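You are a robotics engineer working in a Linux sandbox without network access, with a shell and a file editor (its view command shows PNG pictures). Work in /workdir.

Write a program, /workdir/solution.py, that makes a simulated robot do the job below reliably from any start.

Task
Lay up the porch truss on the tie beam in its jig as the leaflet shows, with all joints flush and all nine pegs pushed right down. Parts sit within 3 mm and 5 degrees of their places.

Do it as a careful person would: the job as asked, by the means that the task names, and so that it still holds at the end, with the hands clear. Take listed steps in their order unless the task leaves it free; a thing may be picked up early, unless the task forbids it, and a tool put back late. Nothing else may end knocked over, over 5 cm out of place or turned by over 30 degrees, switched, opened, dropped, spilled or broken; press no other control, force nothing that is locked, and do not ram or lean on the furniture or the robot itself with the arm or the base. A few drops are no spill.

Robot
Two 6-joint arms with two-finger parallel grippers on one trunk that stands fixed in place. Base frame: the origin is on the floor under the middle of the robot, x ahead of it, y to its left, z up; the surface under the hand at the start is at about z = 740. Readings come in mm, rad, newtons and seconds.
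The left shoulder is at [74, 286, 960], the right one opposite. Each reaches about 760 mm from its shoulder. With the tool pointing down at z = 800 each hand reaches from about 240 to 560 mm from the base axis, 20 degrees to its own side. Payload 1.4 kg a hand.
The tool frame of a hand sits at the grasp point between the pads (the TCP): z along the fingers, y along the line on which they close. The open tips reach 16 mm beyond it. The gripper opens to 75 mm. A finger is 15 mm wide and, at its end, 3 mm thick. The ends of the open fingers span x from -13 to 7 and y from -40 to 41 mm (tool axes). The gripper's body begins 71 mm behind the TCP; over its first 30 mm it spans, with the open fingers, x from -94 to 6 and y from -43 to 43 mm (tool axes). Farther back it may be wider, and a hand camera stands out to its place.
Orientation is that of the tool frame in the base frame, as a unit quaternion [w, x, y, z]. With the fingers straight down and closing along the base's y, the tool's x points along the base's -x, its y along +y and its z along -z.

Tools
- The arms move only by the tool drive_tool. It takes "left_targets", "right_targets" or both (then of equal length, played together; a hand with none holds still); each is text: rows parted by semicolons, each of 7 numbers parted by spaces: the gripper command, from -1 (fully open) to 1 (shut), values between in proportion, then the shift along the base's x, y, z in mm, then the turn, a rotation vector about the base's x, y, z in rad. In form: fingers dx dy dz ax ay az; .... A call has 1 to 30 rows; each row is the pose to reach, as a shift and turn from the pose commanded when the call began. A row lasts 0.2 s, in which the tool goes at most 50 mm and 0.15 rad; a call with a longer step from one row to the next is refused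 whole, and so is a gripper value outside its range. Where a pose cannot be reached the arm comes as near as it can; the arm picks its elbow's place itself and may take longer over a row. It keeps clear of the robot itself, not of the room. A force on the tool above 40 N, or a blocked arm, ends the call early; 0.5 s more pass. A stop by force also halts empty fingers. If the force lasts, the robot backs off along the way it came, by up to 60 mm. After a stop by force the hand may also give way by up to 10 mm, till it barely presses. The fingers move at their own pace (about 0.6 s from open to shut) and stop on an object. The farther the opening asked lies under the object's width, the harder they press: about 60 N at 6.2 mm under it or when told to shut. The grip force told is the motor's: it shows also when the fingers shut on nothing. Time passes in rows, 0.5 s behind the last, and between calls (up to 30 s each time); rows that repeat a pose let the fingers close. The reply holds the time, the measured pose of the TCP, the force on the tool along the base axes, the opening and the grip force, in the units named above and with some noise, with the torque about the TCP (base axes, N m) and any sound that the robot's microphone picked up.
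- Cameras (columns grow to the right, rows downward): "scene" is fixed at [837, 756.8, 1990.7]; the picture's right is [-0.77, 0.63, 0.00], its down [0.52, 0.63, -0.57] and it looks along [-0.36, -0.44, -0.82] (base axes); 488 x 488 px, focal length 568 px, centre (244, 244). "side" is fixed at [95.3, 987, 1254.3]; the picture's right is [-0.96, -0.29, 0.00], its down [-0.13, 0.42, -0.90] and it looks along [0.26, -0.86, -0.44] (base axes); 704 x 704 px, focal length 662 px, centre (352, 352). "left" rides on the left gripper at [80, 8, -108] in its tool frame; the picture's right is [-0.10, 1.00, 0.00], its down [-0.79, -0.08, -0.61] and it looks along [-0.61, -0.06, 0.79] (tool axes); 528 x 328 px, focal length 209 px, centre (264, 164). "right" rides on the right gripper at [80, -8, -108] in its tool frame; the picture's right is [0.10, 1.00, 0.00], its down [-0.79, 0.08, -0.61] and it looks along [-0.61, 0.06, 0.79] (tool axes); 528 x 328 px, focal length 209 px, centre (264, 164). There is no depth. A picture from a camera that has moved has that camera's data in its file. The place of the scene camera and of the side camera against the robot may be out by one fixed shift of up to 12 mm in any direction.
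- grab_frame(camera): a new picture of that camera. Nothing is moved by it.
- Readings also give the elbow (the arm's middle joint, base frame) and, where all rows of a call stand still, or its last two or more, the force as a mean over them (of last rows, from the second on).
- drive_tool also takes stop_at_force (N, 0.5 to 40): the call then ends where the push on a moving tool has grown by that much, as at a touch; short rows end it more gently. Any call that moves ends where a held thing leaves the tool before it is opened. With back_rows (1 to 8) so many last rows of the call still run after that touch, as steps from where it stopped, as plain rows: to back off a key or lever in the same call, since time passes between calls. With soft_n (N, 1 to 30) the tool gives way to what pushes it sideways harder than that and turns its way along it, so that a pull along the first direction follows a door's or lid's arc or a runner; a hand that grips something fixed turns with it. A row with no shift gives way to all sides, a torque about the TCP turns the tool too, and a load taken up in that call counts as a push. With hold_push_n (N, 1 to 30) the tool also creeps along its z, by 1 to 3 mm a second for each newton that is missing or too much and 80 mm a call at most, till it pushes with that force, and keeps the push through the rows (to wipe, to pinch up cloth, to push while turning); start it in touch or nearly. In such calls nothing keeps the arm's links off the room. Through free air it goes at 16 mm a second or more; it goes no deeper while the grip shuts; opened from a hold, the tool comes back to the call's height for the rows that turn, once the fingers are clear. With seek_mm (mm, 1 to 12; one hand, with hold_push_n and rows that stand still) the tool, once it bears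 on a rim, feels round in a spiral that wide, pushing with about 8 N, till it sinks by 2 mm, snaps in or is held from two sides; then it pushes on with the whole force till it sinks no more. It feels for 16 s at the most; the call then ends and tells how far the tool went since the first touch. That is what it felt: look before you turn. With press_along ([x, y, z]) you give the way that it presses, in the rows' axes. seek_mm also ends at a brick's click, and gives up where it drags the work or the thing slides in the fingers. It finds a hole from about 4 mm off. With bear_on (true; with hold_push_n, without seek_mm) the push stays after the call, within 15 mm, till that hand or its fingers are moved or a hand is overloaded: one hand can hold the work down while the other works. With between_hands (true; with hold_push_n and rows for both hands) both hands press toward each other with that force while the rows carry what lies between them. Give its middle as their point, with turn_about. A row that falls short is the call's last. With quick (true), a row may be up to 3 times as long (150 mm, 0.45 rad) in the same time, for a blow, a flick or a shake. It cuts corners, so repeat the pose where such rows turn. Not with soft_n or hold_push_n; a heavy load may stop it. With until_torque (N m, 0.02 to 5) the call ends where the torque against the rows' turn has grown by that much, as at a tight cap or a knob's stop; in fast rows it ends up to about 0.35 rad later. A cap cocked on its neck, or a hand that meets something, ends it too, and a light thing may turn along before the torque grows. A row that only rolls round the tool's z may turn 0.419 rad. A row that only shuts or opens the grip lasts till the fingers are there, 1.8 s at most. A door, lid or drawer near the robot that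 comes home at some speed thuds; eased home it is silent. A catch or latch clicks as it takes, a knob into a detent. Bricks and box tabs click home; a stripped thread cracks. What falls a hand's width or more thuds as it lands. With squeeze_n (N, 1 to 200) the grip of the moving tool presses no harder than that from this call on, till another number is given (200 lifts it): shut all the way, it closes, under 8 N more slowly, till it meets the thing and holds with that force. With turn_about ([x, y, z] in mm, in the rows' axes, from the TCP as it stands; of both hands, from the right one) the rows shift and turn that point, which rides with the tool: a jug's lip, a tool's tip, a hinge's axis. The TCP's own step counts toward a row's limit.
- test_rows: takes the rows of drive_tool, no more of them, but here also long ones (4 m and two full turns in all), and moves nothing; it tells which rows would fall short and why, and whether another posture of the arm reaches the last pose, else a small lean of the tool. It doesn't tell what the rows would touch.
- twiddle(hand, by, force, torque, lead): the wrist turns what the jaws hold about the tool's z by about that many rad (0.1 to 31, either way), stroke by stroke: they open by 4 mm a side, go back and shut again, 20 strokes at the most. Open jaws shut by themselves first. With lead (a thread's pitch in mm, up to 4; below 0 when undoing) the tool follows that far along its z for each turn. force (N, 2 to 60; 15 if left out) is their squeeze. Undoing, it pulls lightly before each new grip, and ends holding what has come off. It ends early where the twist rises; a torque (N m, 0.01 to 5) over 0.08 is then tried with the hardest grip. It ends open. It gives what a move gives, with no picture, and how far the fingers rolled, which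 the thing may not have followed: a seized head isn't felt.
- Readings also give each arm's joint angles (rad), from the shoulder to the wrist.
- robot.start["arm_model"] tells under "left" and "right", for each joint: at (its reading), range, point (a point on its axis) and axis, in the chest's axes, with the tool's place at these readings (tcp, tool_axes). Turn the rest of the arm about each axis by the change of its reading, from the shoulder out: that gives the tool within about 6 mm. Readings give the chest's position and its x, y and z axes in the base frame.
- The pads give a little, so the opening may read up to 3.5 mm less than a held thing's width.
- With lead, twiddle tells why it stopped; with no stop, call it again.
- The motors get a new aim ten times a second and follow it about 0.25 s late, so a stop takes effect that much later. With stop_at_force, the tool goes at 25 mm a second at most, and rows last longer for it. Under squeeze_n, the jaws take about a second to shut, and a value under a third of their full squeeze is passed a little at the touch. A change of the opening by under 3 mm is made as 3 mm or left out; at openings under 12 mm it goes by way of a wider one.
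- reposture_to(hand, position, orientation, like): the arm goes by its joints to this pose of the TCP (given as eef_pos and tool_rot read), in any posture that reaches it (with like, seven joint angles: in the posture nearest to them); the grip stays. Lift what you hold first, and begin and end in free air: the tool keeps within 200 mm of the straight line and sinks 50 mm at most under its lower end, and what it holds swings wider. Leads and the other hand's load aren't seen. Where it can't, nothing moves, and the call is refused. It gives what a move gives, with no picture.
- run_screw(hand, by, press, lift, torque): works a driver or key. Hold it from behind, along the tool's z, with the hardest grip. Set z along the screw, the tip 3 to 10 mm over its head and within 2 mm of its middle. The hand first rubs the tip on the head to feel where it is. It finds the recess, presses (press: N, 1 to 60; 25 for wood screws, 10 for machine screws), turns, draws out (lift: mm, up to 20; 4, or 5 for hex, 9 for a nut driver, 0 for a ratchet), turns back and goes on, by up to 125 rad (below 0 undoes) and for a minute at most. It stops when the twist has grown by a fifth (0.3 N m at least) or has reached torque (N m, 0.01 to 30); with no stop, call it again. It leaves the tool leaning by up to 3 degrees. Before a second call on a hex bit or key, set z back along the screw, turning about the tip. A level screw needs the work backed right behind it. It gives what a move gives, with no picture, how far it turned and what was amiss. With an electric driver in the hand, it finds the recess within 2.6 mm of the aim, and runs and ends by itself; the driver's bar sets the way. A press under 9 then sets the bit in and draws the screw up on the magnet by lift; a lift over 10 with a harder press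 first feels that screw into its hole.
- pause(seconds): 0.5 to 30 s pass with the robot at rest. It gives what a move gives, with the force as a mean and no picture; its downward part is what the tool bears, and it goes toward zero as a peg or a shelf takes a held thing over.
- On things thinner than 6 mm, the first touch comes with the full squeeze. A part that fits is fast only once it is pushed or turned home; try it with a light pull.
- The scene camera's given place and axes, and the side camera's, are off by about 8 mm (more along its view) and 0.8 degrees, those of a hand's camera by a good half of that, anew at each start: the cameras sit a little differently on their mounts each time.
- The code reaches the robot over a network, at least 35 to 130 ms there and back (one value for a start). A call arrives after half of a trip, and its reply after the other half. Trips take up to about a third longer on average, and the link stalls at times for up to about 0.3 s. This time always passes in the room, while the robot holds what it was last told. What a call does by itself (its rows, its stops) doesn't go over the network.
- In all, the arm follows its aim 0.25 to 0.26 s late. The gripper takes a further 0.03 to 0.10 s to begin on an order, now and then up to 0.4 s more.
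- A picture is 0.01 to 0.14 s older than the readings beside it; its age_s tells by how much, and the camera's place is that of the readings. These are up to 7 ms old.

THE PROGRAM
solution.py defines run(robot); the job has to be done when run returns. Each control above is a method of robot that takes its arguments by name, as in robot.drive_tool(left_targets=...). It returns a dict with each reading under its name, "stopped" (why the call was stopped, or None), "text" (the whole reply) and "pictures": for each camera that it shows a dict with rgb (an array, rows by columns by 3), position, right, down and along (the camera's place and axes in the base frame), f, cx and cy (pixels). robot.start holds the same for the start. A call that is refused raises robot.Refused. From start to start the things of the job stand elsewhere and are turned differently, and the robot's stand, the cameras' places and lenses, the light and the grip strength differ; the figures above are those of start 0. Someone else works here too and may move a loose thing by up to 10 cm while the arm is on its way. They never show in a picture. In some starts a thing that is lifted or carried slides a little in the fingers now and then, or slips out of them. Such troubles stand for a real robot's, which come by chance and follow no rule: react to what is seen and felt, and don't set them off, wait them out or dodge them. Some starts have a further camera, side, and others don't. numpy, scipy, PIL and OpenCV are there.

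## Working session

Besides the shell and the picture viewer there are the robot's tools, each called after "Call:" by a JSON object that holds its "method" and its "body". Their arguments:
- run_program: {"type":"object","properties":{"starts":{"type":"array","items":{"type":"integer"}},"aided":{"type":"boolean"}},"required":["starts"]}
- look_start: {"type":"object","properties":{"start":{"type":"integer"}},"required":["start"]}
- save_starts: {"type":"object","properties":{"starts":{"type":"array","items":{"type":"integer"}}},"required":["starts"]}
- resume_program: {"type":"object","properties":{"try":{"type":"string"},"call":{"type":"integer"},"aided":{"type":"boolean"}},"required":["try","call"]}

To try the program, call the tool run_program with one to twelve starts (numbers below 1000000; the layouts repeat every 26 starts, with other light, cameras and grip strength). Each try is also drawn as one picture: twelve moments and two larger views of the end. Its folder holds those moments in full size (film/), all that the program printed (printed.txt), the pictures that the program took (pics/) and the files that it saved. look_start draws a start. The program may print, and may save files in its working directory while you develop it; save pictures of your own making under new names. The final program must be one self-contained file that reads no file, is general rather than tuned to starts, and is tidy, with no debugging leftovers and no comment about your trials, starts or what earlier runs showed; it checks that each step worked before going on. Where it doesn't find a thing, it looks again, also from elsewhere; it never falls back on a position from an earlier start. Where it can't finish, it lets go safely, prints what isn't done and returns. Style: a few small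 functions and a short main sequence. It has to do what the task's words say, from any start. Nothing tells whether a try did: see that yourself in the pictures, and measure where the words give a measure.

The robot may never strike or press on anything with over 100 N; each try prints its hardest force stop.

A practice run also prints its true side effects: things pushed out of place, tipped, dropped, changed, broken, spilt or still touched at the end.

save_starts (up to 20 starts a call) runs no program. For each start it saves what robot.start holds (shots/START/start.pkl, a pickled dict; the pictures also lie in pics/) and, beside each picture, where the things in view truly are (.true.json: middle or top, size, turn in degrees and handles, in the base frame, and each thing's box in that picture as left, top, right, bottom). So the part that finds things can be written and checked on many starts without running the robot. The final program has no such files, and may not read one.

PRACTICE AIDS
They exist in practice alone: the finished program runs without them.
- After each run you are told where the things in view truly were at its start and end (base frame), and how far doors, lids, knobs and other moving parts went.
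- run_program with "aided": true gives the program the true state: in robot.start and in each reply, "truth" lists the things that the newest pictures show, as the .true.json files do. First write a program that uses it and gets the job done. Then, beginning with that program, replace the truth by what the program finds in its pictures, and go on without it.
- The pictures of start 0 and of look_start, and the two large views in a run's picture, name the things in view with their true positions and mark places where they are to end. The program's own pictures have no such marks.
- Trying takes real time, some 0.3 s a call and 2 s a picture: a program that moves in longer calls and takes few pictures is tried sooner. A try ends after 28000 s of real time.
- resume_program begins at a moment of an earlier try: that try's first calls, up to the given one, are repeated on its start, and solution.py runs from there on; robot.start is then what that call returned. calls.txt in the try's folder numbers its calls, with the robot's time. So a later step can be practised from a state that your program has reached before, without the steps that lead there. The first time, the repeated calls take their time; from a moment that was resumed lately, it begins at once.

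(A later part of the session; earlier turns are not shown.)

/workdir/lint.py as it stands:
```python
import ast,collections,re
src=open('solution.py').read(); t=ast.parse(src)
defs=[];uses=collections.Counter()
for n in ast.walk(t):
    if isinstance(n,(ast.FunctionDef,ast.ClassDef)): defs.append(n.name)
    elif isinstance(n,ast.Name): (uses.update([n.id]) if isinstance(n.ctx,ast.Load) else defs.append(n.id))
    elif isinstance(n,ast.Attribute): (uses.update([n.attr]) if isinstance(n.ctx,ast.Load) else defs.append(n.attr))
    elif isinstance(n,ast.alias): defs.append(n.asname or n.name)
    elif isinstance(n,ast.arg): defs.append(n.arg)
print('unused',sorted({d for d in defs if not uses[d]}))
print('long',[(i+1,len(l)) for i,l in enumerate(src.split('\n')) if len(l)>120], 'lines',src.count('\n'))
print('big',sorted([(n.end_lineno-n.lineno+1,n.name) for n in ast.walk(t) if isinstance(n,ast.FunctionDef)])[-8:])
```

```bash
cd /workdir && cat src/f_find.py src/g_job.py
```

```text
# ---------------------------------------------------------------- finding things

# Where each hand looks from at first: swing, radius, height, lean, twist. The last is also where it waits.
STATIONS = [(-.85, 330, 960, -.14, .6), (-.95, 380, 900, -.1, .3), (-.6, 340, 930, -.1, -.5), (-.55, 430, 900, 0, .2),
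            (-.1, 430, 900, 0, 0), (-.2, 300, 960, -.14, 0), (.35, 290, 940, -.1, -1.7), (.3, 420, 900, 0, -.2),
            (0, 300, 940, -.1, 1.4), (.75, 400, 900, -.1, -.3), (.8, 330, 940, -.1, .6), (.95, 300, 950, -.1, 0)]
TABLE_AREA = (150, -820), (800, 760)
SPOTS = list(product((300, 520), range(-600, 601, 240)))
FLOORS = TABLE + np.array([0, BOARD, 20, 31, BOARD + THICK])
LIKELY, SURE = .58, .72


def take_turn(scene, arm):
    """Get the other arm out of this one's way."""
    for other in scene.arms:
        wait = other.station(*STATIONS[-1])
        if other is not arm and norm(step_to(other.tool(), wait)[:3]) > 30:
            travel(scene, other, wait, other.grip)


def look_round(arm):
    """Take a picture from each station, and learn from the fingers in them how the camera sits on the hand."""
    views = []
    for station in STATIONS:
        arm.follow(arm.arc(arm.tool(), arm.station(*station)))
        views.append(arm.picture())
    arm.mount, arm.open_view = find_mount(views, arm.mount), views[0]
    for view in views:
        view.camera = view.read @ arm.mount
        view.mask_gripper(arm.mount)
    return views


def find_jig(scene, views):
    """The first of the pictures that shows the jig well, and its fit."""
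    for view in views:
        places = Mosaic([view], TABLE + BOARD + THICK, (150, -560), (720, 560), 5.).places(JIG, turn_range=.25)
        checks = [scene.check([view], JIG, raised(place, TABLE + BOARD), lying(30, .05)) for place in places]
        for support, fit in sorted(checks, key=lambda check: -check[1].score)[:1]:
            if support > .62 and fit.score > 100:
                return view, fit
    raise Failure('the jig was not found')


def calibrate(scene, arm):
    """Look round with one hand, and learn from the jig how far the arm's readings are out."""
    views = look_round(arm)
    first, fit = find_jig(scene, views)
    if scene.jig.pose is None:
        scene.put(scene.jig, fit.places[scene.probe], lying(30, .05))
    camera = scene.jig.pose @ inv(fit.places[scene.probe]) @ fit.camera
    scene.study(first, start=np.r_[step_to(first.read, camera @ inv(arm.mount)), np.zeros(6)])
    for view in views:
        if view is not first:
            scene.study(view, 12, WIDE)
    return views


def lookout(scene, points, avoid=None):
    """The arm and pose from which these points are best seen, facing otherwise than the pose to avoid."""
    relief, middle = Relief(scene), points.mean(0)
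    ways = product(np.arange(12) * np.pi / 6, (-40, 20, 80, 160), (850, 900, 950), (-.12, .1, .35))
    tools = [hand_pose((*(middle[:2] - back * np.array([np.cos(facing), np.sin(facing)])), z), facing, lean)
             for facing, back, z, lean in ways]
    options = [(arm.open_view.worth(points, tool @ arm.mount), arm, tool) for arm in scene.arms
               for tool in tools + [arm.station(*station) for station in STATIONS]
               if arm.slack(tool) > .1 and relief.headroom(apply(tool, hand_points(FULL_OPENING)), 16) > 20
               and (avoid is None or abs(wrapped(facing_of(tool) - facing_of(avoid))) > .9)]
    return max(options, key=first_of)[1:]


def close_views(scene, points):
    """Two pictures of these points from different sides."""
    views, tool = [], None
    for _ in range(2):
        arm, tool = lookout(scene, points, tool)
        with suppress(Trouble):
            take_turn(scene, arm)
            travel(scene, arm, tool, FULL_OPENING)
        views.append(arm.picture())
        scene.study(views[-1], 8, WIDE)
    return views


def layers(views, shape, spot, reach):
    """Mosaics about a spot, one for each height at which a thing may have come to rest."""
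    return [Mosaic(views, floor + shape.top, np.subtract(spot, reach), np.add(spot, reach)) for floor in FLOORS]


def search(scene, mosaics, things, wrong=()):
    """Which of these things the pictures show best, away from the wrong spots: (support, thing, pose)."""
    relief, grid, found = Relief(scene, things), mosaics[0].grid[..., :2], [(0, None, None)]
    allowed = np.all([abs(grid[..., 1]) < 710] + [norm(grid - spot, axis=2) > 30 for spot in wrong], 0)
    for thing in things:
        shape, places = thing.shape, [hole.place() for hole in scene.free_holes()] if thing.shape is PEG else []
        for mosaic in mosaics:
            room = relief.under(grid, 4) < mosaic.height - shape.top + 11
            places += [relief.settle(shape, place) for place in mosaic.places(shape, allowed & room)]
        for place in places:
            support, fit = scene.check(mosaics[0].views, shape, place, rough(shape, place))
            found.append((support, thing, fit.places[scene.probe]))
    return max(found, key=first_of)


def find(scene, mosaics, things):
    """Take over the pose of one of these things, and tell whether one showed. What the pictures only hint at
    gets a closer look, and so does a strut, as the two are nearly alike from above."""
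    wrong = []
    for _ in range(4):
        views, (support, thing, place) = [], search(scene, mosaics, things, wrong)
        if thing is None:
            break
        points = apply(place, thing.shape.points[::4])
        wrong.append(points[:, :2].mean(0))
        if support < SURE or thing in scene.struts:
            views, area = close_views(scene, points), (points[:, :2].min(0) - 30, points[:, :2].max(0) + 30)
            support, thing, place = search(scene, [Mosaic(views, mosaic.height, *area) for mosaic in mosaics], things)
        if support > LIKELY:
            scene.put(thing, place, rough(thing.shape, place))
            scene.stand_pegs()
            for view in views:
                scene.study(view)
            return True
    return False


def seek(scene, things, spots, mosaics=()):
    """Find one of these things: in the mosaics or, failing that, by looking at one spot after another."""
    views, spots = [], list(spots)
    while not (mosaics and find(scene, mosaics, things)):
        if not spots:
            raise Failure(f'the {things[0].name} was not found')
        spot = spots.pop(0)
        area = np.array(ring(circle(*spot, 130 if views else 60), TABLE + THICK)[1:])
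        views = views[-2:] + close_views(scene, area)
        mosaics = layers(views, things[0].shape, spot, 330)


def survey(scene):
    """Find the jig, the leaflet and all the parts."""
    views = [view for arm in scene.arms for view in calibrate(scene, arm)]
    foot = apply(scene.jig.pose, (385, 0, 0))[:2]
    strip = Mosaic(views, TABLE, foot - (45, 300), foot + (45, 300), 2.)
    scene.leaflet = raised(strip.places(LEAFLET, turn_range=.09)[0], TABLE)
    mosaics = [Mosaic(views, TABLE + THICK, *TABLE_AREA)]
    for kind in ([scene.post], scene.rafters, [scene.rack], scene.struts, scene.cleats):
        while missing := list({thing.shape: thing for thing in kind if thing.pose is None}.values()):
            seek(scene, missing, SPOTS, mosaics)
    for view in views:
        scene.study(view)


def find_again(scene, thing):
    """Look for a thing round about where it last was, then farther and farther off."""
    was, spot, thing.pose = thing.pose, thing.middle()[:2], None
    scene.stand_pegs()
    seek(scene, [thing], [spot, spot] + sorted(SPOTS, key=lambda other: norm(spot - other)))
    if thing is scene.rack:
        alike = [thing.pose @ pose(turn=UP * k * np.pi / 2) for k in range(4)]
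        thing.pose = min(alike, key=lambda place: norm(step_to(was, place)[3:]))
    if thing.shape is PEG:
        scene.stood.update({thing: hole for hole in scene.free_holes() if hole.holds(thing)})
    scene.stand_pegs()


# ---------------------------------------------------------------- the truss

# The strokes that work a thing into its place: along, across, height, roll, pitch. One edge dips into the joint
# and slides across till it meets the wall; then the thing is lowered, and slides along till it drops.
POST_STROKES = [(-8, -3.5, 32, .12, -.11), (-8, -3.5, 26, .12, -.11), (-8, 7, 26, .12, -.11), (-8, 4, 19, .03, -.11),
                (-6, 0, 15, 0, -.11), (7, 0, 14.5, 0, -.11), (4, 0, 9, 0, -.06), (0, 0, -3, 0, 0)]
RAFTER_STROKES = [(-10, -3, 35, .19, .047), (-10, -3, 28.5, .19, .047), (-10, 8, 28.5, .19, .047),
                  (-10, 5, 21, .04, .047), (-7, 0, 16, 0, .033), (11, 0, 14, 0, .028), (-11, 0, 14, 0, .048),
                  (6, 0, 7, 0, .02), (-9, 0, 7, 0, .03), (0, 0, -3, 0, 0)]
STRUT_STROKES = [(-9, -3, 39, .2, .17), (-9, -3, 33, .2, .17), (-9, 9, 33, .2, .17), (-9, 4, 24, .04, .11),
                 (-6, 0, 22, 0, .09), (4, 0, 21, 0, .08), (5, 0, 15.5, 0, .02), (3, 0, 8, 0, 0), (0, 0, -3, 0, 0)]
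CLEAT_STROKES = [(3, -2.5, 35, .26, 0), (3, -2.5, 30.5, .26, 0), (-6, -1, 30.5, .26, 0), (-5, 5, 28, .26, 0),
                 (-2, 3, 23, .13, 0), (0, 0, 17.5, 0, 0)]
PEG_STROKES = [(0, 0, 35, 0, 0), (0, 0, 20, 0, 0), (0, 0, 8, 0, 0), (0, 0, -3, 0, 0)]
SET_DOWN = [(0, 0, 8, 0, 0), (0, 0, -2, 0, 0)]


class Seat:
    """Where a thing belongs, as a function that gives its pose, and the strokes about a point that bring it there."""

    def __init__(self, place, strokes, at=(0, 0), direction=0., side=1, skew=0., host=None):
        frame, self.place, self.host = pose((*at, 0), UP * direction), place, host
        self.strokes = [frame @ pose((along, side * across, THICK), UP * side * skew) @ pose(turn=(-side * roll, 0, 0))
                        @ pose((0, 0, height - THICK), (0, pitch, 0)) @ inv(frame)
                        for along, across, height, roll, pitch in strokes]

    def cost(self, arm, relief, tool, width):
        """How awkward the strokes are for a hand that has this pose in the thing's axes."""
        return max(rating(arm, relief, self.place() @ self.strokes[k] @ tool, width + 6) for k in (1, -1))

    def holds(self, thing):
        """Whether the thing lies in this seat, as far as is known."""
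        points = thing.shape.points * ((0, 0, 1) if thing.shape is PEG else 1)
        return norm(apply(thing.place(), points) - apply(self.place(), points), axis=1).max() < 4


def hole_in(host, mouth, floor):
    return Seat(lambda: pose((*apply(host.pose, mouth)[:2], floor)), PEG_STROKES, host=host)


def spanning(scene, first, here, second, there, strokes, side):
    """The seat of a timber that reaches from a hole in one timber toward a hole in another."""
    direction = np.arctan2(there[1] - here[1], there[0] - here[0])

    def place():
        a, b = apply(first.pose, (*here, 0)), apply(second.pose, (*there, 0))
        turn = np.arctan2(b[1] - a[1], b[0] - a[0]) - direction
        return pose((*a[:2], scene.jig.pose[2, 3]), UP * turn) @ pose(-np.r_[here, 0])

    return Seat(place, strokes, here, direction, side)


class Scene(Belief):
    """The jig and its parts, the pegs that have `stood` in holes, and what has been `laid` so far."""

    def __init__(self, robot):
        self.jig, self.post, self.rack = Thing('jig', JIG), Thing('king post', POST), Thing('peg rack', RACK)
        self.rafters = [Thing('left rafter', RAFTER), Thing('right rafter', RAFTER.mirrored())]
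        self.struts = [Thing('left strut', STRUT), Thing('right strut', STRUT.mirrored())]
        self.cleats, self.pegs = [Thing('cleat', CLEAT) for _ in range(2)], [Thing('peg', PEG) for _ in range(9)]
        self.parts = [self.post] + self.rafters + self.struts + self.cleats + self.pegs
        super().__init__([Arm(robot, 'left'), Arm(robot, 'right')], [self.jig, self.rack] + self.parts)
        self.holes = [hole_in(timber, at, TABLE + BOARD) for timber in self.parts
                      for at in timber.shape.holes if at[2] == THICK]
        self.rack_holes = [hole_in(self.rack, at, TABLE + 7.5) for at in product((-36, 0, 36), (-36, 0, 36), (32,))]
        self.stood, self.laid, self.leaflet = dict(zip(self.pegs, self.rack_holes)), [], None

    def free_holes(self):
        return [hole for hole in self.holes + self.rack_holes if hole not in self.stood.values()]

    def bearer(self, thing):
        """The thing itself or, for a peg in a hole, what it stands in."""
        return self.stood[thing].host if thing in self.stood else thing

    def stand_pegs(self):
        """Pegs that stand in holes go with them."""
        for peg, hole in self.stood.items():
            if hole.host.pose is None:
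                peg.pose = None
            else:
                self.put(peg, hole.place(), (2, 2, .5, .001, .001, .001))


def steps(scene):
    """The leaflet's steps in their order, each a part and its seat. The farthest pegs and holes come first."""
    jig, post = scene.jig, scene.post
    yield post, Seat(lambda: jig.pose, POST_STROKES)
    for s, rafter in zip((1, -1), scene.rafters):
        yield rafter, spanning(scene, jig, (0, 230 * s), post, (216, 14 * s), RAFTER_STROKES, -s)
    for s, rafter, strut in zip((1, -1), scene.rafters, scene.struts):
        yield strut, spanning(scene, rafter, (141, 89 * s), post, (66, 14 * s), STRUT_STROKES, -s)
    for s, rafter, cleat in zip((1, -1), scene.rafters, sorted(scene.cleats, key=lambda cleat: -cleat.pose[1, 3])):
        socket = pose(np.r_[on_rafter(133.4, 19.3), 0] * (1, s, 1), UP * s * np.pi / 4)
        yield cleat, Seat(lambda rafter=rafter, socket=socket: rafter.pose @ socket, CLEAT_STROKES, side=s, skew=.025)
    pegs = sorted(scene.pegs, key=lambda peg: -min(norm(peg.pose[:2, 3] - arm.base[:2]) for arm in scene.arms))
    yield from zip(pegs, sorted(scene.holes, key=lambda hole: -abs(hole.place()[1, 3] - scene.rack.pose[1, 3])))


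# ---------------------------------------------------------------- taking and laying

# How far a held thing may have slid in the fingers: between two pictures, on a journey, and at the most.
SLIDE, CARRY_SLIDE, FAR_SLIDE = (.5, .05, .5, .002, .008, .002), (1, .3, 1, .005, .03, .005), (4, .5, 4, .02, .2, .02)


def watch(scene, arm, thing):
    """Look at a thing that is in the hand or before it. Where it does not show as expected, look wider."""
    view, thing = arm.picture(), scene.bearer(thing)
    if thing.holder:
        if arm.is_empty():
            raise Trouble(f'the {thing.name} has slipped out')
        scene.loosen(thing, SLIDE)
    if thing not in scene.study(view) and not (thing.holder and thing.shape is PEG):
        scene.loosen(thing, FAR_SLIDE if thing.holder else 2 * rough(thing.shape, thing.pose))
        if thing not in scene.study(view, 16, WIDE) and not thing.holder:
            raise Trouble(f'the {thing.name} is not where it was')
    scene.stand_pegs()


def close_in(scene, arm, thing, aim, heights):
    """Come down toward aim() step by step, looking before each step."""
    for k, height in enumerate(heights):
        watch(scene, arm, thing)
        arm.expect(arm.move(raised(aim(), height), .3, .7 if k else 1))
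    watch(scene, arm, thing)


def widest(scene, thing, tool, width):
    """How far the fingers can be open round a thing without touching anything else."""
    relief = Relief(scene, [thing])
    return next((opening for opening in np.minimum(width + np.array([22, 18, 14, 10]), FULL_OPENING)
                 if relief.headroom(apply(tool, hand_points(round(opening))), 4) > 2), width + 7)


def take(scene, thing, grip):
    """Bring the open hand round a thing, shut it, and check by the opening that it has the thing."""
    arm, opening = grip.arm, max(widest(scene, thing, thing.pose @ grip.tool, grip.width), grip.width + 14)
    take_turn(scene, arm)
    travel(scene, arm, raised(thing.pose @ grip.tool, 45), opening)
    scene.loosen(thing, lying(1, .005))
    close_in(scene, arm, thing, lambda: thing.pose @ grip.tool, (28, 0))
    if not arm.shuts_on(grip.width):
        arm.set_grip(opening)
        raise Trouble(f'the fingers missed the {thing.name}')
    held, pads = inv(grip.closed), np.array([0, 0, 10])
    held = nudged(held, step_to(held, inv(arm.tool()) @ thing.pose, pads) * (1, 0, 1, 0, 1, 0), pads)
    scene.put(thing, arm.tool() @ held, (1, 1.5, 1, .015, .015, .015), arm)
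    scene.stood.pop(thing, None)
    arm.load = thing
    draw_out(arm)


def draw_out(arm):
    """Where the load reaches under the robot's stand, draw it out before it is lifted any higher."""
    start, points = arm.tool(), apply(arm.load.place(), arm.load.shape.points)
    out = STAND_FRONT + 16 - points[abs(points[:, 1]) < STAND_SIDE + 10, 0].min(initial=np.inf)
    if out > 0:
        for shift in ((0, 0, 24), (out, 0, 28)):
            arm.expect(arm.move(pose(shift) @ start, .3, 0))


def make_strokes(scene, arm, seat, aim, bias):
    """Work the held thing in, and tell whether it went down. What has been laid may shift in its joints."""
    for thing in scene.laid:
        scene.loosen(thing, lying(.7, .008))
    for stroke in seat.strokes[1:]:
        tool = raised(aim(stroke), bias * (stroke is not seat.strokes[-1]))
        stopped = arm.move(tool, .15, .5 * (stroke is seat.strokes[1]))
        if stopped or arm.is_empty() or arm.tool()[2, 3] > tool[2, 3] + 6:
            arm.move(raised(arm.tool(), 30), .3, 0)
            return False
    return True


def work_in(scene, arm, seat):
    """Carry the held thing over its seat and into it; where it sticks, look harder and begin again."""
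    thing, relief = arm.load, Relief(scene)

    def cost(turn):
        return seat.cost(arm, relief, turn @ inv(thing.pose), arm.opening)

    def aim(stroke=seat.strokes[0]):
        return seat.place() @ stroke @ turn @ inv(thing.pose)

    for k, bias in enumerate((0, 3, -1.5, 1.5)):
        turn = min(CHANCE.permutation(thing.shape.turns), key=cost)
        if cost(turn) == np.inf or arm.is_empty():
            raise Trouble(f'the {thing.name} cannot be put in as it is held')
        travel(scene, arm, raised(aim(), 15 + thing.shape.size / 10), 0)
        scene.loosen(thing, CARRY_SLIDE)
        if k:
            scene.loosen(thing, FAR_SLIDE)
            scene.study(arm.picture(), 16, WIDE, persist=True)
        close_in(scene, arm, thing, aim, (8, 0))
        if cost(turn) < np.inf and make_strokes(scene, arm, seat, aim, bias):
            return
    raise Trouble(f'the {thing.name} does not go in')


def let_go(scene, arm, place):
    """Open the fingers and draw the hand up, leaving the thing at this pose."""
    thing, arm.load = arm.load, None
    arm.set_grip(widest(scene, thing, arm.tool(), arm.opening))
    scene.put(thing, place, (1, 1, 1, .01, .01, .015))
    arm.move(raised(arm.tool(), 45), .5, 0)


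def is_felt(arm, width):
    """Whether the fingers, gone down again nearly to where they let go, shut on a thing of this width."""
    opening, above = arm.grip, arm.tool()
    arm.move(raised(above, -40), .3, 0)
    felt = arm.shuts_on(width)
    arm.set_grip(opening)
    arm.move(above, .5, 0)
    return felt


def is_there(scene, arm, thing):
    """Whether a thing shows where it was let go, from above or else from the sides. A peg is felt for instead."""
    if thing in scene.study(arm.picture()):
        return True
    if thing.shape is PEG:
        return is_felt(arm, 12)
    return any(thing in view.shows for view in close_views(scene, apply(thing.pose, thing.shape.points[::4])))


def put(scene, arm, seat):
    """Bring the held thing into a seat, let go, and see that it lies there."""
    thing = arm.load
    work_in(scene, arm, seat)
    let_go(scene, arm, seat.place())
    if not is_there(scene, arm, thing):
        raise Trouble(f'the {thing.name} does not sit right')
    if thing.shape is PEG:
        scene.stood[thing] = seat
        scene.stand_pegs()


def set_down(scene, arm):
    """Put the held thing somewhere, to be taken afresh."""
    thing, relief = arm.load, Relief(scene)
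    for stop in stops_for(scene, thing, relief):
        if any(stop.cost(arm, relief, turn @ inv(thing.pose), arm.opening) < 2 for turn in thing.shape.turns):
            return put(scene, arm, stop)
    raise Trouble(f'there is no place to set the {thing.name} down')


def recover(scene, thing):
    """After trouble: set the thing down if it is still in the hand, else find it again."""
    if arm := thing.holder:
        arm.set_grip(0)
        if not arm.is_empty():
            return set_down(scene, arm)
        let_go(scene, arm, thing.place())
    if scene.bearer(thing) not in scene.laid:
        find_again(scene, scene.bearer(thing))


def lay(scene, thing, seat):
    """Bring a thing into its seat, by way of a stop where no one grip serves. An empty hole can look like a peg,
    so a peg counts only when the hand has put it there."""
    troubled = False
    for _ in range(10):
        try:
            if troubled:
                recover(scene, thing)
            troubled = False
            if thing.shape is PEG or not seat.holds(thing):
                grip, stop = plan(scene, thing, seat)
                take(scene, thing, grip)
                put(scene, grip.arm, stop)
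            if seat.holds(thing):
                return scene.laid.append(thing)
        except Trouble as trouble:
            print(f'Trying again, as {trouble}.')
            troubled = True
    raise Failure(f'the {thing.name} could not be laid')


def withdraw(scene):
    """Lower whatever is still held onto what lies under it, let go, and take both hands clear."""
    for arm in scene.arms:
        if thing := arm.load:
            arm.move(raised(arm.tool(), -Relief(scene).headroom(apply(thing.place(), thing.shape.points), 0)), .3, 0)
            let_go(scene, arm, thing.place())
    for arm in scene.arms:
        take_turn(scene, arm)


def run(robot):
    scene = Scene(robot)
    try:
        survey(scene)
        for thing, seat in steps(scene):
            lay(scene, thing, seat)
        print('The truss is laid up and pegged.')
    except (Failure, robot.Refused) as failure:
        left_over = ', '.join(thing.name for thing in scene.parts if thing not in scene.laid)
        print(f'Not finished, as {failure}. Not laid: {left_over}.')
    with suppress(Failure, robot.Refused):
        withdraw(scene)
```

Call:
{"method": "resume_program", "body": {"try": "029_start133", "call": 261, "aided": true}}

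```text
start 133: the program ran to its end; ended at 969 s after 266 calls; force stops 0; side effects: none; picture: runs/031_start133/film.png
truly, at the start (base frame, mm): wide king post middle [451.0, 363.0, 755.0], turned -1.0 degrees; long rafter middle [509.0, 144.0, 755.0], turned 132.0 degrees; long rafter middle [460.0, -296.0, 755.0], turned -131.0 degrees; red strut middle [236.0, -541.0, 755.0], turned -114.0 degrees; red strut middle [466.0, -533.0, 755.0], turned -14.0 degrees; dovetailed cleat middle [578.0, 249.0, 755.0], turned -67.0 degrees; dovetailed cleat middle [446.0, 440.0, 755.0], turned -95.0 degrees; short peg middle [547.0, -259.0, 775.0], turned -128.0 degrees; short peg middle [524.0, -287.0, 775.0], turned -128.0 degrees; short peg middle [502.0, -315.0, 775.0], turned -128.0 degrees; short peg middle [575.0, -281.0, 775.0], turned -128.0 degrees; short peg middle [553.0, -309.0, 775.0], turned -128.0 degrees; short peg middle [530.0, -337.0, 775.0], turned -128.0 degrees; short peg middle [603.0, -303.0, 775.0], turned -128.0 degrees; short peg middle [581.0, -332.0, 775.0], turned -128.0 degrees; short peg middle [559.0, -360.0, 775.0], turned -128.0 degrees
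truly, at the end (base frame, mm): wide king post middle [404.0, -61.0, 764.0], turned 0.0 degrees; long rafter middle [388.0, 67.0, 764.0], turned 135.0 degrees; long rafter middle [388.0, -187.0, 764.0], turned -135.0 degrees; red strut middle [383.0, -14.0, 764.0], turned 45.0 degrees; red strut middle [383.0, -107.0, 764.0], turned -45.0 degrees; dovetailed cleat middle [397.0, -215.0, 764.0], turned -136.0 degrees; dovetailed cleat middle [398.0, 94.0, 764.0], turned -46.0 degrees; short peg middle [351.0, -75.0, 777.0], turned -107.0 degrees; short peg middle [426.0, -149.0, 777.0], turned 95.0 degrees; short peg middle [285.0, -290.0, 776.0], turned 74.0 degrees; short peg middle [351.0, -47.0, 777.0], turned -85.0 degrees; short peg middle [285.0, -61.0, 777.0], turned -85.0 degrees; short peg middle [501.0, -75.0, 777.0], turned -18.0 degrees; short peg middle [285.0, 170.0, 776.0], turned -61.0 degrees; short peg middle [426.0, 29.0, 777.0], turned -84.0 degrees; short peg middle [501.0, -47.0, 777.0], turned -125.0 degrees
ALL DONE
```

```bash
cd /workdir && grep -E "MIMIC|FOUND|TRUE|FAILURE|Trying|ALL DONE" runs/031_start133/log.txt | cut -c1-220; cat runs/031_start133/printed.txt | head; ls runs; du -sh runs/* | sort -h | tail -20
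```

```text
[270] MIMIC drop peg [ 602. -295.  831.]
[272] TROUBLE Trying again, as the right arm was stopped: mimic: it left the fingers.
[294] FOUND [ 605. -296.  777.] [0. 0. 1.]
[294] TRUE [([603.0, -303.0, 776.0], -129.0, 4)]
[367] MIMIC drop peg [ 562. -349.  833.]
[369] TROUBLE Trying again, as the right arm was stopped: mimic: it left the fingers.
[380] FOUND [ 561. -353.  777.] [0. 0. 1.]
[380] TRUE []
[454] MIMIC drop peg [ 568. -305.  825.]
[456] TROUBLE Trying again, as the right arm was stopped: mimic: it left the fingers.
[463] FOUND [ 569. -307.  802.] [-0.  0.  1.]
[463] TRUE [([564.0, -315.0, 800.0], -120.0, 0)]
[527] ALL DONE []
ALL DONE
002_start1
004_start26
005_start1
005_start10
006_start1
007_start0
007_start11
007_start14
007_start22
007_start24
007_start3
007_start5
007_start7
008_start1
009_start1
010_start1
011_start1
012_start1
013_start1
014_start1
015_start1
016_start1
017_start1
018_start0
018_start1
018_start2
018_start3
019_start0
020_start29
020_start30
020_start32
020_start34
021_start33
021_start35
021_start36
021_start37
021_start39
021_start42
021_start44
021_start60
023_start35
023_start48
023_start49
023_start60
024_start52
024_start53
024_start54
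024_start56
024_start58
024_start64
024_start65
024_start67
024_start69
024_start71
024_start72
024_start73
025_start0
025_start1
025_start2
025_start3
026_start100
026_start101
026_start102
026_start103
026_start85
026_start86
026_start87
026_start88
026_start89
026_start92
026_start94
026_start96
027_start86
028_start104
028_start105
028_start106
028_start107
028_start108
028_start109
028_start110
028_start116
028_start117
028_start119
028_start121
028_start123
029_start111
029_start112
029_start113
029_start114
029_start115
029_start124
029_start125
029_start130
029_start133
029_start134
029_start135
029_start136
030_start133
031_start133
15M	runs/007_start3
15M	runs/007_start5
15M	runs/007_start7
19M	runs/029_start124
19M	runs/029_start130
19M	runs/029_start136
20M	runs/029_start111
20M	runs/029_start112
20M	runs/029_start115
20M	runs/029_start134
21M	runs/029_start114
21M	runs/030_start133
34M	runs/031_start133
59M	runs/029_start133
60M	runs/029_start113
63M	runs/029_start125
66M	runs/029_start135
95M	runs/028_start109
145M	runs/025_start2
180M	runs/025_start3
```

```bash
cd /workdir && rm -rf runs/025_start*/pics runs/025_start*/film runs/029_start*/pics runs/029_start*/film runs/030_start*/pics runs/031_start*/pics runs/030_start*/film runs/031_start*/film; rm -f runs/025_start*/*.pkl runs/025_start*/*.npz; cp -r src old/src_032; cat src/[a-z]_*.py > solution.py && python lint.py && python -m py_compile solution.py && cp solution.py old/solution_032.py; wc -l solution.py; grep -n -E "open\(|pickle|truth|import " solution.py; du -sh .
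```

```text
unused ['_', 'run']
long [] lines 1298
big [(19, 'match'), (20, 'find'), (20, 'fit'), (21, 'plan'), (23, 'find_mount'), (23, 'work_in'), (24, '__init__'), (27, 'travel')]
1298 solution.py
7:from contextlib import suppress
8:from functools import lru_cache
9:from itertools import islice, product
11:import cv2
12:import numpy as np
13:from numpy.linalg import inv, norm, solve
14:from scipy.spatial.transform import Rotation
820M	.
```

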